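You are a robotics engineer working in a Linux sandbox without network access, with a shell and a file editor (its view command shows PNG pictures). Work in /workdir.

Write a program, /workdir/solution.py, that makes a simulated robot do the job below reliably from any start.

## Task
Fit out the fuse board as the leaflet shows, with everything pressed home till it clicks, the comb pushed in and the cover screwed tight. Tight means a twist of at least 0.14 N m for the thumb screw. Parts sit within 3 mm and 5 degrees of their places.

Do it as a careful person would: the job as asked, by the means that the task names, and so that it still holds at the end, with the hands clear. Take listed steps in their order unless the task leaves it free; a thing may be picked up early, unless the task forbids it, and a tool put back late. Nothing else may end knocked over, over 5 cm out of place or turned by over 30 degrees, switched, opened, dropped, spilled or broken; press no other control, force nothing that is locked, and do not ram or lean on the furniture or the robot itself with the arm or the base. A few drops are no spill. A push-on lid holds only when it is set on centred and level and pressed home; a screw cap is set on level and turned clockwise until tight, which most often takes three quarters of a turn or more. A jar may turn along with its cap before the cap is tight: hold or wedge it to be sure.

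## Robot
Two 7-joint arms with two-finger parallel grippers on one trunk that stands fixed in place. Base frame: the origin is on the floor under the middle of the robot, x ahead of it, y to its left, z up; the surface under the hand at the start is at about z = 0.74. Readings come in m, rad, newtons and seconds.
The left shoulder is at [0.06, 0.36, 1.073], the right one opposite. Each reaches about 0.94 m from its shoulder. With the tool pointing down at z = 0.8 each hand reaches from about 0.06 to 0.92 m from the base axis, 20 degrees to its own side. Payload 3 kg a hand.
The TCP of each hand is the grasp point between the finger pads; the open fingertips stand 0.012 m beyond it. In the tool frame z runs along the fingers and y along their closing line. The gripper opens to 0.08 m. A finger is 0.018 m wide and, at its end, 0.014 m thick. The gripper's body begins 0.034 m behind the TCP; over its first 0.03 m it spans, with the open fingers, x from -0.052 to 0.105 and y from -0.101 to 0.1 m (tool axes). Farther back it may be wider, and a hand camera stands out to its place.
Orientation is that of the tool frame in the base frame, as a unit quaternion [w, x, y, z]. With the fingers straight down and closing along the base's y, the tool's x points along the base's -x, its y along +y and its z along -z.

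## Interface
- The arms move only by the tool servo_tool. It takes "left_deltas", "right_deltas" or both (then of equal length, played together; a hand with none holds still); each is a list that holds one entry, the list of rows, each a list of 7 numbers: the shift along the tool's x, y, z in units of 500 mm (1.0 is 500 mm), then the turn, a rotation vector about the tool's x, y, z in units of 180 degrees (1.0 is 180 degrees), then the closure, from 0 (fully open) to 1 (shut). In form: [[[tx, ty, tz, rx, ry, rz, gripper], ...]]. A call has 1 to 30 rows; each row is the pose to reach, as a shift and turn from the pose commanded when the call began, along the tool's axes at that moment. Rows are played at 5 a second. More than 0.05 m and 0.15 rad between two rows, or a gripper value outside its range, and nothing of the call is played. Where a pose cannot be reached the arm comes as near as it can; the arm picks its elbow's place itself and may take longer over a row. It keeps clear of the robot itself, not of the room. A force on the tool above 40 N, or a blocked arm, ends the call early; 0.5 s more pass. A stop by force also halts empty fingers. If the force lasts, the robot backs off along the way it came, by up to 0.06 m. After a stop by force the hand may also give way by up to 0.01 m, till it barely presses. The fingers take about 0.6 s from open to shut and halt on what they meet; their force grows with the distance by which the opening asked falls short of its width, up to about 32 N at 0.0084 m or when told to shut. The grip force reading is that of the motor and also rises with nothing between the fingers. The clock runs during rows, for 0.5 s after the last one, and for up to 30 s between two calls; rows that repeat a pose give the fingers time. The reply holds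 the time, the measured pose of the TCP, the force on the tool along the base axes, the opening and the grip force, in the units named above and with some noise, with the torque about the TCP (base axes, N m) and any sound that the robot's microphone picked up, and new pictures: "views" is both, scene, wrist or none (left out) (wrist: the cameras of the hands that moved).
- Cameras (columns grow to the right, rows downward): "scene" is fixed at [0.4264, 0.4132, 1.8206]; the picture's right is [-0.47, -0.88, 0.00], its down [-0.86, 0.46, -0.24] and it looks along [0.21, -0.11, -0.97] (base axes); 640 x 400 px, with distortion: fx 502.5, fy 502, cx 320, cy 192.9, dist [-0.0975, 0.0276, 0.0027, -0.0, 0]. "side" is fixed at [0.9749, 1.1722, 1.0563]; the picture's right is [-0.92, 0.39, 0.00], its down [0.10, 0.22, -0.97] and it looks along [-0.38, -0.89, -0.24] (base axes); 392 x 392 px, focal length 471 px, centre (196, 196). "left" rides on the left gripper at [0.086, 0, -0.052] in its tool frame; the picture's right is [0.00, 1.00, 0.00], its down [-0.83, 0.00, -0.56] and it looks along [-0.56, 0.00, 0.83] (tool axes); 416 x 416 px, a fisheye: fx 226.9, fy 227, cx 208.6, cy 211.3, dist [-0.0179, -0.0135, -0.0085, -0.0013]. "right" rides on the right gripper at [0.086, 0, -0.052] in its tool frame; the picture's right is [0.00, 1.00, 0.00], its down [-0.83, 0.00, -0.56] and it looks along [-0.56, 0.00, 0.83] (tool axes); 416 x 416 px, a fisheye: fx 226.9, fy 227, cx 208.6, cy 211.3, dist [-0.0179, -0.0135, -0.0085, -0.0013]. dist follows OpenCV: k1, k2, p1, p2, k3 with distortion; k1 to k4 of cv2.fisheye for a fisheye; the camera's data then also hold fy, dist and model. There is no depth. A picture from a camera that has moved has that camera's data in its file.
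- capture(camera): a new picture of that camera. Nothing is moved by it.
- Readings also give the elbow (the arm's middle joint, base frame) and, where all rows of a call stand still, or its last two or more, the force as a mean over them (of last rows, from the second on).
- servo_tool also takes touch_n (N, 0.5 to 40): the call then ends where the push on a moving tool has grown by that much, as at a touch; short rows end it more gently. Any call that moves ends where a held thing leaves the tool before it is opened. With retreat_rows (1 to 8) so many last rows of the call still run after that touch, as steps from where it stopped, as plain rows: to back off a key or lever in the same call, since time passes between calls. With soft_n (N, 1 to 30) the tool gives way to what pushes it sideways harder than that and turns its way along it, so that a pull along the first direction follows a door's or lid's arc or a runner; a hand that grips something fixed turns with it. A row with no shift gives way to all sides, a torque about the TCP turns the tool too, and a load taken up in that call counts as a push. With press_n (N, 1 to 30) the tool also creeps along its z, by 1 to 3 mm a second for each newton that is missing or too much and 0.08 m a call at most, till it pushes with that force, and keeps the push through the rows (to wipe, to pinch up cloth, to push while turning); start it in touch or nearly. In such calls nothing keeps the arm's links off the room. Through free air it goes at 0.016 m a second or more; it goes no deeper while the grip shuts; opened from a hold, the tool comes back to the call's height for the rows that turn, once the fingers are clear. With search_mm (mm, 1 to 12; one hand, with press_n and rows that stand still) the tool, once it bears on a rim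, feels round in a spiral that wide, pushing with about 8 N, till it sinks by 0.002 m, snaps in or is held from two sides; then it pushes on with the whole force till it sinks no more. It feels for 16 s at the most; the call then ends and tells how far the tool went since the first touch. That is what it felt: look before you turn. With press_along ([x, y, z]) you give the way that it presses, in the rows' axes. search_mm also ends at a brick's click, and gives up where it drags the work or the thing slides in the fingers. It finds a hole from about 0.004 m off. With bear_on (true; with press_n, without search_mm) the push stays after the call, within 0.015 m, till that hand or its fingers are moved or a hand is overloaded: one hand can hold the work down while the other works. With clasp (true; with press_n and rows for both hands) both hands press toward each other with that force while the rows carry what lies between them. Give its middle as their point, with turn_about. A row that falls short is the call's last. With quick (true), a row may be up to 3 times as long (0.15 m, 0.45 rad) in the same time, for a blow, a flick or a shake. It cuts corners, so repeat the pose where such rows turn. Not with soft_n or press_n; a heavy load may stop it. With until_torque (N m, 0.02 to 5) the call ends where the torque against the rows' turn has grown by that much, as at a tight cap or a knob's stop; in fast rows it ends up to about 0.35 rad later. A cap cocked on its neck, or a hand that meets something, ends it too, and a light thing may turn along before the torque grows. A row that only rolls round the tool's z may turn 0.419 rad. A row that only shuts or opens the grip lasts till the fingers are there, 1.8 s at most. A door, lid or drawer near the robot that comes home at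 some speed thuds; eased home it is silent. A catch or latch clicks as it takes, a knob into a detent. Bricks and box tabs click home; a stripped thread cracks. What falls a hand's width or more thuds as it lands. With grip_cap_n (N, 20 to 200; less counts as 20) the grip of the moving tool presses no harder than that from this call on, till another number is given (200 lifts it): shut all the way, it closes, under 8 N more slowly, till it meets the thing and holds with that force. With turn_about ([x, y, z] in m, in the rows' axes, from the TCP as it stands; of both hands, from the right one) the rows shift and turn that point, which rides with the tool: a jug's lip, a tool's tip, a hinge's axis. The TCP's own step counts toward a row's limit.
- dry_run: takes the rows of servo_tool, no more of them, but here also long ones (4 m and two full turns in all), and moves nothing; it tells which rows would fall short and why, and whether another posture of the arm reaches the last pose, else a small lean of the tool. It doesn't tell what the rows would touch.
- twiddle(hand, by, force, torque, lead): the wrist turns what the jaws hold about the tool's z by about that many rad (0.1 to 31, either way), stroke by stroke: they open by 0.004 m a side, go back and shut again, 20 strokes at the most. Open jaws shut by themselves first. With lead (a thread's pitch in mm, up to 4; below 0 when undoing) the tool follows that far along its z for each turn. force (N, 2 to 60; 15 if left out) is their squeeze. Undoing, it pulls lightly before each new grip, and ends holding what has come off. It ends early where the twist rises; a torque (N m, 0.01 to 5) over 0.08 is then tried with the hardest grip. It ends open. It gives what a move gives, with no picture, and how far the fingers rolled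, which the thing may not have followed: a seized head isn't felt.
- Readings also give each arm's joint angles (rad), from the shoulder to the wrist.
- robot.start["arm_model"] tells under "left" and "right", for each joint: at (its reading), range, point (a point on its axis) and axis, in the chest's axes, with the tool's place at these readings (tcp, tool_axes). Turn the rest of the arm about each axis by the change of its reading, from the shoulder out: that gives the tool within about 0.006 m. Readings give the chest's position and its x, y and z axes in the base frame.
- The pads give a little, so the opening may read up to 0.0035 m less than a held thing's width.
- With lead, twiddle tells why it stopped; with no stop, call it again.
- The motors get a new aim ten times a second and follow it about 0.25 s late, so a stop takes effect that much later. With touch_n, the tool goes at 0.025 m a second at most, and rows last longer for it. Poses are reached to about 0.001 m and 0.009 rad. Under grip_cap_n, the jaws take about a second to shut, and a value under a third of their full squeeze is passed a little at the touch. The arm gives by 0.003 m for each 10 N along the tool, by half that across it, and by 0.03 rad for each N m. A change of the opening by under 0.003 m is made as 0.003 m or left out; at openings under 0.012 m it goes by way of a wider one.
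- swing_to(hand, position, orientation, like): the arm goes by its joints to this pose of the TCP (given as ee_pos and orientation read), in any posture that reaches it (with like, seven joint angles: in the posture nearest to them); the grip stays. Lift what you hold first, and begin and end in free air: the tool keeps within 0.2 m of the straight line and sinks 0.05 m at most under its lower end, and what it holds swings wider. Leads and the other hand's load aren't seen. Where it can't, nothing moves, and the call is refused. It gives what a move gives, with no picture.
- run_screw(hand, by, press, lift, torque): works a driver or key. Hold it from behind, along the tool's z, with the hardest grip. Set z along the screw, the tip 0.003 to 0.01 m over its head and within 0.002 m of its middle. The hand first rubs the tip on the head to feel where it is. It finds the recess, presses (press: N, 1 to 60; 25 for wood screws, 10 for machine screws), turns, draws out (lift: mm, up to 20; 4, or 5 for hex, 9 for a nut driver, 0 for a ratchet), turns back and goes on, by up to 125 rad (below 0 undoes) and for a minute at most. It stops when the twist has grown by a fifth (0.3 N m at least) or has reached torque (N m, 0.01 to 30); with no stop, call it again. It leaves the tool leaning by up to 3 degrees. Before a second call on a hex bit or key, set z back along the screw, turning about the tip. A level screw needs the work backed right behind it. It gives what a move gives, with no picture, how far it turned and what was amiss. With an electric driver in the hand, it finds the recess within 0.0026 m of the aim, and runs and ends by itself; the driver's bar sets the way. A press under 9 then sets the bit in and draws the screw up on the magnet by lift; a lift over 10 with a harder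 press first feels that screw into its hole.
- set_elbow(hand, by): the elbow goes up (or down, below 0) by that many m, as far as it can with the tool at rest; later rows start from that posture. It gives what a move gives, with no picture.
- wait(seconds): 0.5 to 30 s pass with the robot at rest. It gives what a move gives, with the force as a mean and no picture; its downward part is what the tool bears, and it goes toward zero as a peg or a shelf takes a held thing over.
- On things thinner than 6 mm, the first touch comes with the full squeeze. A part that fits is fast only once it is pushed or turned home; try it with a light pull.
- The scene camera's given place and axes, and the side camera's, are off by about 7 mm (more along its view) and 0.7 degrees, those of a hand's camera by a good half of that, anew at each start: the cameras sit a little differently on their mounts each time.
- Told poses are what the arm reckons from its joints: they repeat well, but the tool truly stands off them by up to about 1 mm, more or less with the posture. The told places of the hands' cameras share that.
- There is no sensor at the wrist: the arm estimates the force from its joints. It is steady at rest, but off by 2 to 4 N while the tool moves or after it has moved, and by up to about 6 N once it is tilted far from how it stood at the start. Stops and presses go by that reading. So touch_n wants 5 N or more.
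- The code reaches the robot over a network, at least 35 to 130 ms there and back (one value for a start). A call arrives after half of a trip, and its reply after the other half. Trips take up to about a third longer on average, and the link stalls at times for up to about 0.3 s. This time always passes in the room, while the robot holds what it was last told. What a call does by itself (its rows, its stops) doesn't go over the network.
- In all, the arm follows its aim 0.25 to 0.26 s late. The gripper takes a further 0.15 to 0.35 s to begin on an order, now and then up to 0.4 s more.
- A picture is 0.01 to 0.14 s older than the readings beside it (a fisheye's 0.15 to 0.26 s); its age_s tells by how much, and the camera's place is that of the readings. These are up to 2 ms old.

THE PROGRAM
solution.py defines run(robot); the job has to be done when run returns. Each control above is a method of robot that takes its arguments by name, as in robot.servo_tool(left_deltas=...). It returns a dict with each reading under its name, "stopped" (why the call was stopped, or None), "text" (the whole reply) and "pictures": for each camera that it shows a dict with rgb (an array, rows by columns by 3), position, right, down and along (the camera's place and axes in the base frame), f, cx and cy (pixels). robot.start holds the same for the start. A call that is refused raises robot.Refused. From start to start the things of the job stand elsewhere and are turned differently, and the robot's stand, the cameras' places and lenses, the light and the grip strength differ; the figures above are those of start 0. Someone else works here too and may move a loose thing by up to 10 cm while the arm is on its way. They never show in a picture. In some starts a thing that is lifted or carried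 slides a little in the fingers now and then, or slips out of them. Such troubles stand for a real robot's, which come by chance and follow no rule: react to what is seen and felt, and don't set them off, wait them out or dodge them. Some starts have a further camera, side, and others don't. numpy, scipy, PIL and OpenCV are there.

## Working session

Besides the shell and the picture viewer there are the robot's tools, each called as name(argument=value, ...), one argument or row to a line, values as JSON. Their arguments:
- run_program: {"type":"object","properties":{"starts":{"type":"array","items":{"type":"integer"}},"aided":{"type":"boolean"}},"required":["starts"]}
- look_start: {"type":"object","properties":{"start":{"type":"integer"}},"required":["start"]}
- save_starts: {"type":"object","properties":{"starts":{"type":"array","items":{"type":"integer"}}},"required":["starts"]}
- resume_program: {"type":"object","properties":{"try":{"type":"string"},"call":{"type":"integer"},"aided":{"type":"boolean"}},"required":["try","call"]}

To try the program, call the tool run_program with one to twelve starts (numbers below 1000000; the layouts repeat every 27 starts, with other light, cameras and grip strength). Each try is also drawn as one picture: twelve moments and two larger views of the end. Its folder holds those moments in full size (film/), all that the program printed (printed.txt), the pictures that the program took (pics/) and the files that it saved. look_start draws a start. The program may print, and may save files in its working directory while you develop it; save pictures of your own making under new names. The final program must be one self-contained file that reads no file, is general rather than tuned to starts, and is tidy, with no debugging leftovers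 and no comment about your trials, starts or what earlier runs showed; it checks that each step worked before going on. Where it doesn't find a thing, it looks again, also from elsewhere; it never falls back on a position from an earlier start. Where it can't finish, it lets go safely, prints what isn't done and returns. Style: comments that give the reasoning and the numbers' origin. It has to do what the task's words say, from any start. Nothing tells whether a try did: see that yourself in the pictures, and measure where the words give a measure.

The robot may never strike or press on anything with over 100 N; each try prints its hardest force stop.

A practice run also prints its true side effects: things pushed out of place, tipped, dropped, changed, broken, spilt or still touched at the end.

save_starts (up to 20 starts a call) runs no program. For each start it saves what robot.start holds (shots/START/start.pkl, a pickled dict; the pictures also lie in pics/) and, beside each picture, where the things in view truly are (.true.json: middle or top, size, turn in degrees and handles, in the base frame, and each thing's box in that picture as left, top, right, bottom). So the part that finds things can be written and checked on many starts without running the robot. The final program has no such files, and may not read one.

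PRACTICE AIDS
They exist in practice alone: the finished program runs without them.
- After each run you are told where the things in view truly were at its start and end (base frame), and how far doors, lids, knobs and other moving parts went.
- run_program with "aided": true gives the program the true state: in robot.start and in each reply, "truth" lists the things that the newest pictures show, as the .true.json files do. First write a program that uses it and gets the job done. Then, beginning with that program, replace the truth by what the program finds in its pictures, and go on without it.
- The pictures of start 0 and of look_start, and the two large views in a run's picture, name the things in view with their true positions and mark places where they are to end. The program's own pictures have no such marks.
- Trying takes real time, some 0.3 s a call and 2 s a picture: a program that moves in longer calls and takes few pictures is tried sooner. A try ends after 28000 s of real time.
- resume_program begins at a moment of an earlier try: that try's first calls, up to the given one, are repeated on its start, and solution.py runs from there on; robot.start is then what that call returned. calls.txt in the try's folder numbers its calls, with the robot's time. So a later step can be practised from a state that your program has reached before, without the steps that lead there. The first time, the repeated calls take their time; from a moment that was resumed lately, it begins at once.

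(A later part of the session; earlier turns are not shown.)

run_program(
  starts=[43,44,45,46,47,48,49,50,51,52,53,54],
)

```text
start 43: the program ran to its end; ended at 1872 s after 518 calls; force stops 0; side effects: none; picture: runs/042_start43/film.png
truly, at the start (base frame, m): fuse board box middle [0.69, 0.265, 0.771], turned -135.0 degrees; comb busbar middle [0.515, 0.335, 0.748], turned -143.0 degrees; cable entry plate middle [0.613, 0.466, 0.753], turned -143.0 degrees; cable entry plate middle [0.645, 0.401, 0.753], turned -120.0 degrees; fuse board cover middle [0.931, 0.484, 0.763], turned -131.0 degrees; red main switch middle [0.552, -0.007, 0.778], turned -144.0 degrees; blue residual current switch middle [0.585, 0.102, 0.778], turned -137.0 degrees; yellow twenty-five amp breaker middle [0.429, 0.066, 0.778], turned -142.0 degrees; blue twenty amp breaker middle [0.503, 0.209, 0.778], turned -145.0 degrees; grey sixteen amp breaker middle [0.368, -0.016, 0.778], turned -121.0 degrees; grey sixteen amp breaker middle [0.476, 0.166, 0.778], turned -137.0 degrees; red ten amp breaker middle [0.489, 0.074, 0.778], turned -131.0 degrees; green six amp breaker middle [0.474, -0.083, 0.778], turned -129.0 degrees; blue neutral bar middle [0.379, 0.24, 0.752], turned -141.0 degrees; green earth bar middle [0.298, 0.176, 0.752], turned -145.0 degrees; blanking plug middle [0.694, 0.475, 0.748], turned -145.0 degrees
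truly, at the end (base frame, m): fuse board box middle [0.683, 0.268, 0.771], turned -136.0 degrees; comb busbar middle [0.648, 0.291, 0.774], turned -136.0 degrees; cable entry plate middle [0.712, 0.166, 0.761], turned -136.0 degrees; cable entry plate middle [0.783, 0.236, 0.761], turned -136.0 degrees; fuse board cover middle [0.683, 0.268, 0.797], turned -136.0 degrees; red main switch middle [0.747, 0.33, 0.785], turned -136.0 degrees; blue residual current switch middle [0.721, 0.305, 0.785], turned -136.0 degrees; yellow twenty-five amp breaker middle [0.702, 0.286, 0.785], turned -136.0 degrees; blue twenty amp breaker middle [0.689, 0.274, 0.785], turned -136.0 degrees; grey sixteen amp breaker middle [0.676, 0.261, 0.785], turned -136.0 degrees; grey sixteen amp breaker middle [0.663, 0.249, 0.785], turned -136.0 degrees; red ten amp breaker middle [0.651, 0.237, 0.785], turned -135.0 degrees; green six amp breaker middle [0.638, 0.224, 0.785], turned -136.0 degrees; blue neutral bar middle [0.766, 0.256, 0.756], turned -136.0 degrees; green earth bar middle [0.691, 0.184, 0.756], turned -136.0 degrees; blanking plug middle [0.612, 0.2, 0.808], turned 44.0 degrees
#518 !! END [] real 2591 setbacks 2

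start 44: the program ran to its end; ended at 1946 s after 564 calls; force stops 0; side effects: none; picture: runs/042_start44/film.png
truly, at the start (base frame, m): fuse board box middle [0.707, 0.241, 0.771], turned -124.0 degrees; comb busbar middle [0.534, 0.318, 0.748], turned -139.0 degrees; cable entry plate middle [0.537, 0.393, 0.753], turned -109.0 degrees; cable entry plate middle [0.631, 0.402, 0.753], turned -117.0 degrees; fuse board cover middle [0.95, 0.46, 0.763], turned -137.0 degrees; red main switch middle [0.592, -0.037, 0.778], turned -151.0 degrees; blue residual current switch middle [0.587, 0.075, 0.778], turned -144.0 degrees; yellow twenty-five amp breaker middle [0.41, 0.079, 0.778], turned -153.0 degrees; blue twenty amp breaker middle [0.508, 0.182, 0.778], turned -136.0 degrees; grey sixteen amp breaker middle [0.379, 0.018, 0.778], turned -160.0 degrees; grey sixteen amp breaker middle [0.486, 0.137, 0.778], turned -141.0 degrees; red ten amp breaker middle [0.466, 0.1, 0.778], turned -131.0 degrees; green six amp breaker middle [0.506, -0.061, 0.778], turned -154.0 degrees; blue neutral bar middle [0.469, 0.334, 0.752], turned -143.0 degrees; green earth bar middle [0.292, 0.12, 0.752], turned -103.0 degrees; blanking plug middle [0.691, 0.479, 0.748], turned -124.0 degrees
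truly, at the end (base frame, m): fuse board box middle [0.693, 0.275, 0.771], turned -124.0 degrees; comb busbar middle [0.655, 0.291, 0.774], turned -124.0 degrees; cable entry plate middle [0.799, 0.263, 0.761], turned 56.0 degrees; cable entry plate middle [0.743, 0.181, 0.761], turned -124.0 degrees; fuse board cover middle [0.693, 0.275, 0.797], turned -124.0 degrees; red main switch middle [0.743, 0.349, 0.785], turned -124.0 degrees; blue residual current switch middle [0.723, 0.319, 0.785], turned -124.0 degrees; yellow twenty-five amp breaker middle [0.708, 0.297, 0.785], turned -124.0 degrees; blue twenty amp breaker middle [0.698, 0.282, 0.785], turned -124.0 degrees; grey sixteen amp breaker middle [0.688, 0.268, 0.785], turned -124.0 degrees; grey sixteen amp breaker middle [0.678, 0.253, 0.785], turned -124.0 degrees; red ten amp breaker middle [0.668, 0.238, 0.785], turned -124.0 degrees; green six amp breaker middle [0.658, 0.223, 0.785], turned -124.0 degrees; blue neutral bar middle [0.777, 0.281, 0.756], turned -124.0 degrees; green earth bar middle [0.718, 0.195, 0.756], turned 56.0 degrees; blanking plug middle [0.638, 0.194, 0.808], turned 56.0 degrees
#564 !! END [] real 2708 setbacks 4

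start 45: the program ran to its end; ended at 2716 s after 812 calls; force stops 0; side effects: none; picture: runs/042_start45/film.png
truly, at the start (base frame, m): fuse board box middle [0.699, 0.242, 0.771], turned -130.0 degrees; comb busbar middle [0.539, 0.284, 0.748], turned -145.0 degrees; cable entry plate middle [0.563, 0.392, 0.753], turned -129.0 degrees; cable entry plate middle [0.634, 0.44, 0.753], turned -132.0 degrees; fuse board cover middle [0.902, 0.466, 0.763], turned -134.0 degrees; red main switch middle [0.622, -0.062, 0.778], turned -138.0 degrees; blue residual current switch middle [0.617, 0.058, 0.778], turned -133.0 degrees; yellow twenty-five amp breaker middle [0.526, 0.046, 0.778], turned -134.0 degrees; blue twenty amp breaker middle [0.547, 0.15, 0.778], turned -127.0 degrees; grey sixteen amp breaker middle [0.411, 0.067, 0.778], turned -131.0 degrees; grey sixteen amp breaker middle [0.464, 0.144, 0.778], turned -136.0 degrees; red ten amp breaker middle [0.443, 0.104, 0.778], turned -134.0 degrees; green six amp breaker middle [0.552, -0.089, 0.778], turned -140.0 degrees; blue neutral bar middle [0.41, 0.248, 0.752], turned -113.0 degrees; green earth bar middle [0.324, 0.131, 0.752], turned -136.0 degrees; blanking plug middle [0.696, 0.484, 0.748], turned -139.0 degrees
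truly, at the end (base frame, m): fuse board box middle [0.691, 0.255, 0.771], turned -131.0 degrees; comb busbar middle [0.655, 0.275, 0.774], turned -131.0 degrees; cable entry plate middle [0.794, 0.232, 0.761], turned -131.0 degrees; cable entry plate middle [0.73, 0.156, 0.761], turned -131.0 degrees; fuse board cover middle [0.691, 0.255, 0.797], turned -131.0 degrees; red main switch middle [0.749, 0.323, 0.785], turned -131.0 degrees; blue residual current switch middle [0.725, 0.296, 0.785], turned -131.0 degrees; yellow twenty-five amp breaker middle [0.708, 0.275, 0.785], turned -131.0 degrees; blue twenty amp breaker middle [0.696, 0.262, 0.785], turned -130.0 degrees; grey sixteen amp breaker middle [0.685, 0.248, 0.785], turned -131.0 degrees; grey sixteen amp breaker middle [0.673, 0.235, 0.785], turned -130.0 degrees; red ten amp breaker middle [0.662, 0.221, 0.785], turned -130.0 degrees; green six amp breaker middle [0.65, 0.208, 0.785], turned -130.0 degrees; blue neutral bar middle [0.775, 0.252, 0.756], turned 49.0 degrees; green earth bar middle [0.707, 0.173, 0.756], turned 49.0 degrees; blanking plug middle [0.627, 0.181, 0.808], turned -131.0 degrees
#809 !! END [] real 3502 setbacks 18

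start 46: the program did not end by itself; ended at 59 s after 38 calls; force stops 0; side effects: none; picture: runs/042_start46/film.png
truly, at the start (base frame, m): fuse board box middle [0.692, 0.251, 0.771], turned -139.0 degrees; comb busbar middle [0.507, 0.322, 0.748], turned -134.0 degrees; cable entry plate middle [0.63, 0.446, 0.753], turned -117.0 degrees; cable entry plate middle [0.635, 0.379, 0.753], turned -130.0 degrees; fuse board cover middle [0.935, 0.484, 0.763], turned -129.0 degrees; red main switch middle [0.512, 0.021, 0.778], turned -123.0 degrees; blue residual current switch middle [0.586, 0.077, 0.778], turned -127.0 degrees; yellow twenty-five amp breaker middle [0.419, 0.07, 0.778], turned -121.0 degrees; blue twenty amp breaker middle [0.504, 0.186, 0.778], turned -117.0 degrees; grey sixteen amp breaker middle [0.357, 0.041, 0.778], turned -165.0 degrees; grey sixteen amp breaker middle [0.461, 0.148, 0.778], turned -140.0 degrees; red ten amp breaker middle [0.448, 0.109, 0.778], turned -135.0 degrees; green six amp breaker middle [0.504, -0.098, 0.778], turned -162.0 degrees; blue neutral bar middle [0.421, 0.218, 0.752], turned -133.0 degrees; green earth bar middle [0.332, 0.14, 0.752], turned -175.0 degrees; blanking plug middle [0.695, 0.478, 0.748], turned -125.0 degrees
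truly, at the end (base frame, m): fuse board box middle [0.692, 0.251, 0.771], turned -139.0 degrees; comb busbar middle [0.507, 0.322, 0.748], turned -134.0 degrees; cable entry plate middle [0.63, 0.446, 0.753], turned -117.0 degrees; cable entry plate middle [0.635, 0.379, 0.753], turned -130.0 degrees; fuse board cover middle [0.935, 0.484, 0.763], turned -129.0 degrees; red main switch middle [0.512, 0.021, 0.778], turned -123.0 degrees; blue residual current switch middle [0.586, 0.077, 0.778], turned -127.0 degrees; yellow twenty-five amp breaker middle [0.419, 0.07, 0.778], turned -121.0 degrees; blue twenty amp breaker middle [0.504, 0.186, 0.778], turned -117.0 degrees; grey sixteen amp breaker middle [0.357, 0.041, 0.778], turned -165.0 degrees; grey sixteen amp breaker middle [0.461, 0.148, 0.778], turned -140.0 degrees; red ten amp breaker middle [0.448, 0.109, 0.778], turned -135.0 degrees; green six amp breaker middle [0.504, -0.098, 0.778], turned -162.0 degrees; blue neutral bar middle [0.421, 0.218, 0.752], turned -133.0 degrees; green earth bar middle [0.332, 0.14, 0.752], turned -175.0 degrees; blanking plug middle [0.695, 0.478, 0.748], turned -125.0 degrees

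start 47: the program ran to its end; ended at 2199 s after 623 calls; force stops 0; side effects: none; picture: runs/042_start47/film.png
truly, at the start (base frame, m): fuse board box middle [0.693, 0.227, 0.771], turned -139.0 degrees; comb busbar middle [0.546, 0.277, 0.748], turned -135.0 degrees; cable entry plate middle [0.577, 0.461, 0.753], turned -143.0 degrees; cable entry plate middle [0.57, 0.392, 0.753], turned -154.0 degrees; fuse board cover middle [0.925, 0.454, 0.763], turned -138.0 degrees; red main switch middle [0.581, -0.031, 0.778], turned -147.0 degrees; blue residual current switch middle [0.603, 0.064, 0.778], turned -125.0 degrees; yellow twenty-five amp breaker middle [0.397, 0.086, 0.778], turned -139.0 degrees; blue twenty amp breaker middle [0.52, 0.167, 0.778], turned -138.0 degrees; grey sixteen amp breaker middle [0.419, -0.05, 0.778], turned -98.0 degrees; grey sixteen amp breaker middle [0.469, 0.148, 0.778], turned -139.0 degrees; red ten amp breaker middle [0.465, 0.075, 0.778], turned -136.0 degrees; green six amp breaker middle [0.515, -0.056, 0.778], turned -138.0 degrees; blue neutral bar middle [0.433, 0.266, 0.752], turned -113.0 degrees; green earth bar middle [0.353, 0.159, 0.752], turned -140.0 degrees; blanking plug middle [0.664, 0.419, 0.748], turned -162.0 degrees
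truly, at the end (base frame, m): fuse board box middle [0.679, 0.239, 0.771], turned -139.0 degrees; comb busbar middle [0.646, 0.264, 0.774], turned -139.0 degrees; cable entry plate middle [0.703, 0.136, 0.761], turned -139.0 degrees; cable entry plate middle [0.779, 0.202, 0.761], turned 41.0 degrees; fuse board cover middle [0.679, 0.24, 0.797], turned -139.0 degrees; red main switch middle [0.746, 0.298, 0.785], turned -139.0 degrees; blue residual current switch middle [0.719, 0.275, 0.785], turned -139.0 degrees; yellow twenty-five amp breaker middle [0.699, 0.257, 0.785], turned -139.0 degrees; blue twenty amp breaker middle [0.686, 0.245, 0.785], turned -139.0 degrees; grey sixteen amp breaker middle [0.673, 0.233, 0.785], turned -139.0 degrees; grey sixteen amp breaker middle [0.659, 0.222, 0.785], turned -138.0 degrees; red ten amp breaker middle [0.646, 0.21, 0.785], turned -139.0 degrees; green six amp breaker middle [0.632, 0.198, 0.785], turned -139.0 degrees; blue neutral bar middle [0.762, 0.224, 0.756], turned -139.0 degrees; green earth bar middle [0.684, 0.155, 0.756], turned -139.0 degrees; blanking plug middle [0.606, 0.175, 0.808], turned -139.0 degrees
#623 !! END [] real 2876 setbacks 5

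start 48: the program ran to its end; ended at 1839 s after 514 calls; force stops 0; side effects: none; picture: runs/042_start48/film.png
truly, at the start (base frame, m): fuse board box middle [0.715, 0.217, 0.771], turned -137.0 degrees; comb busbar middle [0.556, 0.296, 0.748], turned -143.0 degrees; cable entry plate middle [0.572, 0.386, 0.753], turned -124.0 degrees; cable entry plate middle [0.693, 0.387, 0.753], turned -138.0 degrees; fuse board cover middle [0.923, 0.454, 0.763], turned -140.0 degrees; red main switch middle [0.512, 0.023, 0.778], turned -148.0 degrees; blue residual current switch middle [0.581, 0.072, 0.778], turned -143.0 degrees; yellow twenty-five amp breaker middle [0.415, 0.077, 0.778], turned -141.0 degrees; blue twenty amp breaker middle [0.492, 0.184, 0.778], turned -134.0 degrees; grey sixteen amp breaker middle [0.362, 0.063, 0.778], turned -134.0 degrees; grey sixteen amp breaker middle [0.489, 0.125, 0.778], turned -132.0 degrees; red ten amp breaker middle [0.427, 0.128, 0.778], turned -136.0 degrees; green six amp breaker middle [0.584, -0.094, 0.778], turned -139.0 degrees; blue neutral bar middle [0.496, 0.323, 0.752], turned -112.0 degrees; green earth bar middle [0.348, 0.194, 0.752], turned -153.0 degrees; blanking plug middle [0.642, 0.439, 0.748], turned -161.0 degrees
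truly, at the end (base frame, m): fuse board box middle [0.686, 0.24, 0.771], turned -137.0 degrees; comb busbar middle [0.653, 0.265, 0.774], turned -137.0 degrees; cable entry plate middle [0.787, 0.206, 0.761], turned -137.0 degrees; cable entry plate middle [0.713, 0.137, 0.761], turned -137.0 degrees; fuse board cover middle [0.686, 0.24, 0.797], turned -137.0 degrees; red main switch middle [0.752, 0.301, 0.785], turned -137.0 degrees; blue residual current switch middle [0.726, 0.277, 0.785], turned -137.0 degrees; yellow twenty-five amp breaker middle [0.706, 0.258, 0.785], turned -137.0 degrees; blue twenty amp breaker middle [0.693, 0.246, 0.785], turned -137.0 degrees; grey sixteen amp breaker middle [0.667, 0.222, 0.785], turned -137.0 degrees; grey sixteen amp breaker middle [0.68, 0.234, 0.785], turned -137.0 degrees; red ten amp breaker middle [0.654, 0.21, 0.785], turned -137.0 degrees; green six amp breaker middle [0.641, 0.198, 0.785], turned -137.0 degrees; blue neutral bar middle [0.769, 0.227, 0.756], turned -137.0 degrees; green earth bar middle [0.693, 0.157, 0.756], turned 43.0 degrees; blanking plug middle [0.614, 0.174, 0.808], turned 43.0 degrees
#514 !! END [] real 2513 setbacks 0

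start 49: the program ran to its end; ended at 2165 s after 618 calls; force stops 0; side effects: none; picture: runs/042_start49/film.png
truly, at the start (base frame, m): fuse board box middle [0.728, 0.236, 0.771], turned -133.0 degrees; comb busbar middle [0.542, 0.268, 0.748], turned -147.0 degrees; cable entry plate middle [0.584, 0.427, 0.753], turned -134.0 degrees; cable entry plate middle [0.622, 0.362, 0.753], turned -168.0 degrees; fuse board cover middle [0.927, 0.491, 0.763], turned -144.0 degrees; red main switch middle [0.537, 0.01, 0.778], turned -136.0 degrees; blue residual current switch middle [0.605, 0.04, 0.778], turned -131.0 degrees; yellow twenty-five amp breaker middle [0.394, 0.088, 0.778], turned -131.0 degrees; blue twenty amp breaker middle [0.498, 0.178, 0.778], turned -133.0 degrees; grey sixteen amp breaker middle [0.358, 0.005, 0.778], turned -134.0 degrees; grey sixteen amp breaker middle [0.485, 0.132, 0.778], turned -131.0 degrees; red ten amp breaker middle [0.471, 0.087, 0.778], turned -140.0 degrees; green six amp breaker middle [0.479, -0.066, 0.778], turned -113.0 degrees; blue neutral bar middle [0.471, 0.3, 0.752], turned -113.0 degrees; green earth bar middle [0.33, 0.166, 0.752], turned -103.0 degrees; blanking plug middle [0.687, 0.42, 0.748], turned -157.0 degrees
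truly, at the end (base frame, m): fuse board box middle [0.684, 0.262, 0.771], turned -135.0 degrees; comb busbar middle [0.65, 0.285, 0.774], turned -135.0 degrees; cable entry plate middle [0.715, 0.16, 0.761], turned -135.0 degrees; cable entry plate middle [0.785, 0.232, 0.761], turned 45.0 degrees; fuse board cover middle [0.684, 0.262, 0.797], turned -135.0 degrees; red main switch middle [0.747, 0.325, 0.785], turned -135.0 degrees; blue residual current switch middle [0.721, 0.3, 0.785], turned -135.0 degrees; yellow twenty-five amp breaker middle [0.703, 0.281, 0.785], turned -135.0 degrees; blue twenty amp breaker middle [0.69, 0.269, 0.785], turned -135.0 degrees; grey sixteen amp breaker middle [0.678, 0.256, 0.785], turned -135.0 degrees; grey sixteen amp breaker middle [0.665, 0.243, 0.785], turned -135.0 degrees; red ten amp breaker middle [0.652, 0.231, 0.785], turned -135.0 degrees; green six amp breaker middle [0.64, 0.218, 0.785], turned -135.0 degrees; blue neutral bar middle [0.767, 0.253, 0.756], turned 45.0 degrees; green earth bar middle [0.694, 0.179, 0.756], turned -135.0 degrees; blanking plug middle [0.615, 0.193, 0.808], turned 45.0 degrees
#618 !! END [] real 2953 setbacks 5

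start 50: the program ran to its end; ended at 1847 s after 507 calls; force stops 0; side effects: none; picture: runs/042_start50/film.png
truly, at the start (base frame, m): fuse board box middle [0.687, 0.263, 0.771], turned -138.0 degrees; comb busbar middle [0.531, 0.32, 0.748], turned -135.0 degrees; cable entry plate middle [0.616, 0.432, 0.753], turned -116.0 degrees; cable entry plate middle [0.625, 0.384, 0.753], turned -142.0 degrees; fuse board cover middle [0.924, 0.476, 0.763], turned -142.0 degrees; red main switch middle [0.576, -0.026, 0.778], turned -118.0 degrees; blue residual current switch middle [0.617, 0.076, 0.778], turned -148.0 degrees; yellow twenty-five amp breaker middle [0.405, 0.084, 0.778], turned -150.0 degrees; blue twenty amp breaker middle [0.509, 0.197, 0.778], turned -142.0 degrees; grey sixteen amp breaker middle [0.374, 0.044, 0.778], turned -135.0 degrees; grey sixteen amp breaker middle [0.484, 0.128, 0.778], turned -132.0 degrees; red ten amp breaker middle [0.448, 0.109, 0.778], turned -135.0 degrees; green six amp breaker middle [0.486, -0.036, 0.778], turned -149.0 degrees; blue neutral bar middle [0.421, 0.284, 0.752], turned -126.0 degrees; green earth bar middle [0.412, 0.205, 0.752], turned -133.0 degrees; blanking plug middle [0.678, 0.494, 0.748], turned -116.0 degrees
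truly, at the end (base frame, m): fuse board box middle [0.676, 0.266, 0.771], turned -139.0 degrees; comb busbar middle [0.644, 0.292, 0.774], turned -139.0 degrees; cable entry plate middle [0.776, 0.228, 0.761], turned -139.0 degrees; cable entry plate middle [0.7, 0.163, 0.761], turned 41.0 degrees; fuse board cover middle [0.676, 0.267, 0.797], turned -139.0 degrees; red main switch middle [0.744, 0.324, 0.785], turned -139.0 degrees; blue residual current switch middle [0.717, 0.301, 0.785], turned -139.0 degrees; yellow twenty-five amp breaker middle [0.697, 0.284, 0.785], turned -139.0 degrees; blue twenty amp breaker middle [0.683, 0.272, 0.785], turned -139.0 degrees; grey sixteen amp breaker middle [0.67, 0.26, 0.785], turned -139.0 degrees; grey sixteen amp breaker middle [0.656, 0.249, 0.785], turned -139.0 degrees; red ten amp breaker middle [0.643, 0.237, 0.785], turned -139.0 degrees; green six amp breaker middle [0.629, 0.226, 0.785], turned -139.0 degrees; blue neutral bar middle [0.759, 0.25, 0.756], turned 41.0 degrees; green earth bar middle [0.68, 0.182, 0.756], turned 41.0 degrees; blanking plug middle [0.602, 0.203, 0.808], turned 41.0 degrees
#507 !! END [] real 2586 setbacks 0

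start 51: the program ran to its end; ended at 1997 s after 555 calls; force stops 0; side effects: none; picture: runs/042_start51/film.png
truly, at the start (base frame, m): fuse board box middle [0.703, 0.225, 0.771], turned -133.0 degrees; comb busbar middle [0.557, 0.275, 0.748], turned -141.0 degrees; cable entry plate middle [0.6, 0.442, 0.753], turned -125.0 degrees; cable entry plate middle [0.645, 0.385, 0.753], turned -146.0 degrees; fuse board cover middle [0.935, 0.492, 0.763], turned -140.0 degrees; red main switch middle [0.509, 0.022, 0.778], turned -112.0 degrees; blue residual current switch middle [0.61, 0.042, 0.778], turned -145.0 degrees; yellow twenty-five amp breaker middle [0.411, 0.069, 0.778], turned -139.0 degrees; blue twenty amp breaker middle [0.504, 0.184, 0.778], turned -130.0 degrees; grey sixteen amp breaker middle [0.428, -0.036, 0.778], turned -144.0 degrees; grey sixteen amp breaker middle [0.473, 0.155, 0.778], turned -132.0 degrees; red ten amp breaker middle [0.452, 0.119, 0.778], turned -128.0 degrees; green six amp breaker middle [0.477, -0.025, 0.778], turned -135.0 degrees; blue neutral bar middle [0.412, 0.232, 0.752], turned -133.0 degrees; green earth bar middle [0.315, 0.077, 0.752], turned -127.0 degrees; blanking plug middle [0.771, 0.419, 0.748], turned -131.0 degrees
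truly, at the end (base frame, m): fuse board box middle [0.682, 0.244, 0.771], turned -134.0 degrees; comb busbar middle [0.646, 0.265, 0.774], turned -134.0 degrees; cable entry plate middle [0.785, 0.215, 0.761], turned -134.0 degrees; cable entry plate middle [0.715, 0.143, 0.761], turned -134.0 degrees; fuse board cover middle [0.682, 0.244, 0.797], turned -134.0 degrees; red main switch middle [0.744, 0.308, 0.785], turned -134.0 degrees; blue residual current switch middle [0.719, 0.282, 0.785], turned -134.0 degrees; yellow twenty-five amp breaker middle [0.701, 0.263, 0.785], turned -134.0 degrees; blue twenty amp breaker middle [0.688, 0.25, 0.785], turned -134.0 degrees; grey sixteen amp breaker middle [0.676, 0.238, 0.785], turned -134.0 degrees; grey sixteen amp breaker middle [0.664, 0.225, 0.785], turned -134.0 degrees; red ten amp breaker middle [0.651, 0.212, 0.785], turned -134.0 degrees; green six amp breaker middle [0.639, 0.199, 0.785], turned -134.0 degrees; blue neutral bar middle [0.766, 0.236, 0.756], turned -134.0 degrees; green earth bar middle [0.694, 0.161, 0.756], turned -134.0 degrees; blanking plug middle [0.614, 0.174, 0.808], turned 46.0 degrees
#555 !! END [] real 2797 setbacks 1

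start 52: the program ran to its end; ended at 2215 s after 617 calls; force stops 0; side effects: none; picture: runs/042_start52/film.png
truly, at the start (base frame, m): fuse board box middle [0.723, 0.247, 0.771], turned -135.0 degrees; comb busbar middle [0.56, 0.298, 0.748], turned -143.0 degrees; cable entry plate middle [0.62, 0.425, 0.753], turned -114.0 degrees; cable entry plate middle [0.646, 0.381, 0.753], turned -125.0 degrees; fuse board cover middle [0.924, 0.468, 0.763], turned -125.0 degrees; red main switch middle [0.627, -0.039, 0.778], turned -144.0 degrees; blue residual current switch middle [0.593, 0.108, 0.778], turned -155.0 degrees; yellow twenty-five amp breaker middle [0.4, 0.084, 0.778], turned -133.0 degrees; blue twenty amp breaker middle [0.504, 0.208, 0.778], turned -154.0 degrees; grey sixteen amp breaker middle [0.348, 0.01, 0.778], turned -148.0 degrees; grey sixteen amp breaker middle [0.514, 0.094, 0.778], turned -138.0 degrees; red ten amp breaker middle [0.477, 0.077, 0.778], turned -131.0 degrees; green six amp breaker middle [0.456, -0.018, 0.778], turned -124.0 degrees; blue neutral bar middle [0.493, 0.313, 0.752], turned -145.0 degrees; green earth bar middle [0.312, 0.158, 0.752], turned -120.0 degrees; blanking plug middle [0.661, 0.523, 0.748], turned -135.0 degrees
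truly, at the end (base frame, m): fuse board box middle [0.693, 0.25, 0.771], turned -135.0 degrees; comb busbar middle [0.659, 0.273, 0.774], turned -136.0 degrees; cable entry plate middle [0.795, 0.219, 0.761], turned -135.0 degrees; cable entry plate middle [0.723, 0.148, 0.761], turned -135.0 degrees; fuse board cover middle [0.693, 0.25, 0.797], turned -135.0 degrees; red main switch middle [0.756, 0.313, 0.785], turned -135.0 degrees; blue residual current switch middle [0.731, 0.288, 0.785], turned -135.0 degrees; yellow twenty-five amp breaker middle [0.712, 0.269, 0.785], turned -135.0 degrees; blue twenty amp breaker middle [0.699, 0.257, 0.785], turned -135.0 degrees; grey sixteen amp breaker middle [0.687, 0.244, 0.785], turned -135.0 degrees; grey sixteen amp breaker middle [0.674, 0.232, 0.785], turned -135.0 degrees; red ten amp breaker middle [0.661, 0.219, 0.785], turned -135.0 degrees; green six amp breaker middle [0.649, 0.207, 0.785], turned -135.0 degrees; blue neutral bar middle [0.776, 0.24, 0.756], turned -135.0 degrees; green earth bar middle [0.702, 0.167, 0.756], turned -135.0 degrees; blanking plug middle [0.635, 0.194, 0.808], turned 45.0 degrees
#617 !! END [] real 3020 setbacks 7

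start 53: the program ran to its end; ended at 2107 s after 616 calls; force stops 0; side effects: none; picture: runs/042_start53/film.png
truly, at the start (base frame, m): fuse board box middle [0.686, 0.244, 0.771], turned -135.0 degrees; comb busbar middle [0.506, 0.307, 0.748], turned -122.0 degrees; cable entry plate middle [0.609, 0.43, 0.753], turned -139.0 degrees; cable entry plate middle [0.632, 0.398, 0.753], turned -136.0 degrees; fuse board cover middle [0.905, 0.471, 0.763], turned -136.0 degrees; red main switch middle [0.558, -0.026, 0.778], turned -156.0 degrees; blue residual current switch middle [0.59, 0.054, 0.778], turned -129.0 degrees; yellow twenty-five amp breaker middle [0.392, 0.095, 0.778], turned -140.0 degrees; blue twenty amp breaker middle [0.521, 0.164, 0.778], turned -126.0 degrees; grey sixteen amp breaker middle [0.369, 0.026, 0.778], turned -148.0 degrees; grey sixteen amp breaker middle [0.493, 0.122, 0.778], turned -124.0 degrees; red ten amp breaker middle [0.442, 0.105, 0.778], turned -135.0 degrees; green six amp breaker middle [0.465, -0.07, 0.778], turned -151.0 degrees; blue neutral bar middle [0.395, 0.218, 0.752], turned -169.0 degrees; green earth bar middle [0.312, 0.15, 0.752], turned -159.0 degrees; blanking plug middle [0.679, 0.473, 0.748], turned -127.0 degrees
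truly, at the end (base frame, m): fuse board box middle [0.652, 0.26, 0.771], turned -138.0 degrees; comb busbar middle [0.618, 0.283, 0.774], turned -138.0 degrees; cable entry plate middle [0.753, 0.224, 0.761], turned -138.0 degrees; cable entry plate middle [0.678, 0.157, 0.761], turned -138.0 degrees; fuse board cover middle [0.652, 0.26, 0.797], turned -138.0 degrees; red main switch middle [0.718, 0.32, 0.785], turned -138.0 degrees; blue residual current switch middle [0.692, 0.296, 0.785], turned -138.0 degrees; yellow twenty-five amp breaker middle [0.672, 0.278, 0.785], turned -138.0 degrees; blue twenty amp breaker middle [0.659, 0.266, 0.785], turned -138.0 degrees; grey sixteen amp breaker middle [0.646, 0.254, 0.785], turned -138.0 degrees; grey sixteen amp breaker middle [0.632, 0.242, 0.785], turned -138.0 degrees; red ten amp breaker middle [0.619, 0.23, 0.785], turned -138.0 degrees; green six amp breaker middle [0.606, 0.218, 0.785], turned -138.0 degrees; blue neutral bar middle [0.735, 0.246, 0.756], turned 42.0 degrees; green earth bar middle [0.658, 0.176, 0.756], turned 42.0 degrees; blanking plug middle [0.58, 0.195, 0.808], turned -138.0 degrees
#616 !! END [] real 2781 setbacks 6

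start 54: the program ran to its end; ended at 1941 s after 526 calls; force stops 1, the hardest at 40 N; side effects: none; picture: runs/042_start54/film.png
truly, at the start (base frame, m): fuse board box middle [0.682, 0.244, 0.771], turned -140.0 degrees; comb busbar middle [0.517, 0.317, 0.748], turned -125.0 degrees; cable entry plate middle [0.564, 0.456, 0.753], turned -135.0 degrees; cable entry plate middle [0.584, 0.407, 0.753], turned -134.0 degrees; fuse board cover middle [0.914, 0.468, 0.763], turned -132.0 degrees; red main switch middle [0.603, -0.042, 0.778], turned -117.0 degrees; blue residual current switch middle [0.571, 0.091, 0.778], turned -140.0 degrees; yellow twenty-five amp breaker middle [0.425, 0.068, 0.778], turned -129.0 degrees; blue twenty amp breaker middle [0.502, 0.18, 0.778], turned -132.0 degrees; grey sixteen amp breaker middle [0.389, -0.031, 0.778], turned -149.0 degrees; grey sixteen amp breaker middle [0.473, 0.157, 0.778], turned -135.0 degrees; red ten amp breaker middle [0.515, 0.044, 0.778], turned -134.0 degrees; green six amp breaker middle [0.51, -0.071, 0.778], turned -169.0 degrees; blue neutral bar middle [0.379, 0.27, 0.752], turned -134.0 degrees; green earth bar middle [0.318, 0.084, 0.752], turned -106.0 degrees; blanking plug middle [0.67, 0.487, 0.748], turned -116.0 degrees
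truly, at the end (base frame, m): fuse board box middle [0.659, 0.269, 0.771], turned -142.0 degrees; comb busbar middle [0.629, 0.296, 0.774], turned -142.0 degrees; cable entry plate middle [0.756, 0.225, 0.761], turned -142.0 degrees; cable entry plate middle [0.676, 0.164, 0.761], turned -142.0 degrees; fuse board cover middle [0.659, 0.269, 0.797], turned -142.0 degrees; red main switch middle [0.729, 0.323, 0.785], turned -142.0 degrees; blue residual current switch middle [0.701, 0.302, 0.785], turned -142.0 degrees; yellow twenty-five amp breaker middle [0.68, 0.285, 0.785], turned -142.0 degrees; blue twenty amp breaker middle [0.666, 0.274, 0.785], turned -142.0 degrees; grey sixteen amp breaker middle [0.638, 0.253, 0.785], turned -142.0 degrees; grey sixteen amp breaker middle [0.652, 0.263, 0.785], turned -142.0 degrees; red ten amp breaker middle [0.624, 0.242, 0.785], turned -142.0 degrees; green six amp breaker middle [0.61, 0.231, 0.785], turned -142.0 degrees; blue neutral bar middle [0.741, 0.249, 0.756], turned 38.0 degrees; green earth bar middle [0.658, 0.185, 0.756], turned 38.0 degrees; blanking plug middle [0.582, 0.209, 0.808], turned 38.0 degrees
#526 !! END [] real 2719 setbacks 1
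```

```bash
cd /workdir; ls runs/042_start46; cat runs/042_start46/printed.txt; tail -32 runs/042_start46/log.txt | cut -c1-200; free -g; nproc; ls -la --time-style=full-iso runs/042_start46 runs/042_start45 | head -30
```

```text
calls.txt
film
film.png
fit_0038_001.jpg
log.txt
pics
printed.txt
solution.py
   16 servo l t24  p[ 555.5 -134.8 1080. ] f[ 1.1 -0.1 -0.3] o79.9 j[ 0.5 -0.3  0.1] 
   18 servo l t26  p[ 707.9   98.7 1079.5] f[-0.3 -0.4  1.1] o79.9 j[ 0.3 -0.2  0.1] 
#19 survey merits=[1.23, 1.42]
   20 servo l t32  p[ 647.2  295.1 1080.1] f[ 1.2 -0.5 -1.7] o79.9 j[ 0.3 -0.  -0.7] 
   22 servo l t34  p[600.5 199.2 890.2] f[0.9 1.1 0. ] o79.9 j[ 0.4 -0.2 -0.4] 
   24 servo l t36  p[749.6 333.5 889.7] f[-0.3  0.4 -0.4] o79.9 j[ 0.3 -0.2 -0.7] 
   26 servo l t40  p[674.4 264.8 869.7] f[ 1.5 -0.2  0.5] o79.9 j[ 0.  -0.   0.7] 
   28 servo l t45  p[674.5 266.2 869.5] f[ 1.  -0.1 -1.5] o79.9 j[ 0.4 -0.3 -1.2] 
   29 servo l t47  p[675.3 265.9 869.8] f[ 0.1  1.1 -0.9] o79.9 j[ 0.5 -0.4 -1.8] 
   31 servo l t51  p[667.7 273.8 875.5] f[ 0.1 -0.7  0.4] o79.9 j[ 0.4  0.1 -0.8] 
   33 servo l t54  p[668.4 273.1 874.9] f[ 0.2 -0.6  1. ] o79.9 j[ 0.  -0.8  0. ] 
   35 servo l t56  p[648.1 295.8 870.6] f[ 0.  -0.1 -0.4] o79.9 j[ 0.2 -0.4 -0.5] 
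   37 servo l t59  p[687.9 251.1 869.9] f[ 0.9  0.1 -0.9] o79.9 j[ 0.4  0.1 -0.9] 
#38 measure box merit=1.33 edges=0.55 moved=[ 0.1  0.1  0.  -0.  -0.  -0. ]
#38 newest merit=1.26 edges=0.46 sees=1
#38 found rack merit=0.71 at=[ 845.7  625.9  740.    -0.    -0.  -138. ]
#38 found cover merit=1.55 at=[ 934.1  486.6  740.    -0.    -0.  -128.4]
#38 found main switch merit=1.3 at=[ 511.5   22.2  740.     0.     0.  -122.7]
#38 found residual current switch merit=1.49 at=[ 584.9   78.   740.     0.     0.  -126.6]
#38 found yellow breaker 5 merit=1.13 at=[ 418.3   71.6  740.     0.     0.  -121.5]
#38 found blue breaker 6 merit=1.53 at=[ 502.9  187.1  740.     0.     0.  -117.4]
#38 found red breaker 9 merit=1.05 at=[ 447.4  110.1  740.     0.     0.  -134.8]
#38 found green breaker 10 merit=1.31 at=[ 504.1  -96.8  740.     0.    -0.  -161.9]
#38 found comb merit=1.29 at=[ 506.7  322.1  740.     0.     0.  -133.7]
#38 found neutral bar merit=1.17 at=[ 419.7  218.7  740.     0.     0.  -133.2]
#38 found earth bar merit=1.31 at=[331.2 140.5 740.   -0.   -0.    4.9]
#38 found left entry plate merit=1.71 at=[634.  379.8 740.   -0.    0.   50.1]
#38 found right entry plate merit=1.5 at=[ 628.6  446.6  740.    -0.     0.  -117. ]
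#38 found grey breaker 7 merit=1.32 at=[ 356.4   42.1  740.     0.     0.  -164.8]
#38 found grey breaker 8 merit=1.19 at=[ 460.3  149.5  740.    -0.     0.  -139.8]
#38 found blanking plug 11 merit=1.35 at=[694.6 480.3 740.   -0.   -0.   55. ]
#38 found blanking plug 12 merit=1.16 at=[763.6 546.2 740.    0.   -0.   45.7]
               total        used        free      shared  buff/cache   available
Mem:               3           0           3           0           0           3
Swap:              0           0           0
2
runs/042_start45:
total 54232
drwxr-xr-x   4 agent agent   12288 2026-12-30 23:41:51.871379969 +0000 .
drwxr-xr-x 141 agent agent    4096 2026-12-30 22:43:00.554319338 +0000 ..
-rw-r--r--   1 agent agent   18269 1970-01-01 00:00:00.000000000 +0000 calls.txt
drwxr-xr-x   2 agent agent    4096 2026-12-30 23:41:51.803379966 +0000 film
-rw-r--r--   1 agent agent 1737088 1970-01-01 00:00:00.000000000 +0000 film.png
-rw-r--r--   1 agent agent   86027 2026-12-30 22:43:55.839252533 +0000 fit_0039_001.jpg
-rw-r--r--   1 agent agent   58959 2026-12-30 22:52:52.711272545 +0000 fit_0041_002.jpg
-rw-r--r--   1 agent agent   54062 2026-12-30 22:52:57.180233417 +0000 fit_0043_003.jpg
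-rw-r--r--   1 agent agent   73718 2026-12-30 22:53:13.620014247 +0000 fit_0049_004.jpg
-rw-r--r--   1 agent agent   85564 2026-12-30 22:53:14.623316337 +0000 fit_0049_005.jpg
-rw-r--r--   1 agent agent   59018 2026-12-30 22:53:20.539512494 +0000 fit_0051_006.jpg
-rw-r--r--   1 agent agent   65542 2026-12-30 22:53:21.512928936 +0000 fit_0051_007.jpg
-rw-r--r--   1 agent agent   56242 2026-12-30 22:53:42.491274364 +0000 fit_0060_008.jpg
-rw-r--r--   1 agent agent   53539 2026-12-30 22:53:45.812902558 +0000 fit_0062_009.jpg
-rw-r--r--   1 agent agent   72308 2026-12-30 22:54:04.691275176 +0000 fit_0070_010.jpg
-rw-r--r--   1 agent agent   82057 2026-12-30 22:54:05.875075462 +0000 fit_0070_011.jpg
-rw-r--r--   1 agent agent   59748 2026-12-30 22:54:19.947275733 +0000 fit_0072_012.jpg
-rw-r--r--   1 agent agent   64439 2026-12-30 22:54:21.704378979 +0000 fit_0072_013.jpg
-rw-r--r--   1 agent agent   80840 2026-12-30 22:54:39.111554501 +0000 fit_0078_014.jpg
-rw-r--r--   1 agent agent   67149 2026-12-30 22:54:39.283276440 +0000 fit_0078_015.jpg
-rw-r--r--   1 agent agent   58743 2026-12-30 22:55:00.499277215 +0000 fit_0085_016.jpg
-rw-r--r--   1 agent agent   53435 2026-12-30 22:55:04.747277371 +0000 fit_0087_017.jpg
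-rw-r--r--   1 agent agent   67724 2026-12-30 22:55:16.233410599 +0000 fit_0092_018.jpg
-rw-r--r--   1 agent agent   83452 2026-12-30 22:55:16.435277798 +0000 fit_0092_019.jpg
-rw-r--r--   1 agent agent   62296 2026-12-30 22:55:21.659726585 +0000 fit_0094_020.jpg
-rw-r--r--   1 agent agent   75451 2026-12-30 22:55:22.960669448 +0000 fit_0094_021.jpg
-rw-r--r--   1 agent agent   60265 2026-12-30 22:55:28.871278252 +0000 fit_0097_022.jpg
-rw-r--r--   1 agent agent   80497 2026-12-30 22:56:09.251279728 +0000 fit_0103_023.jpg
```

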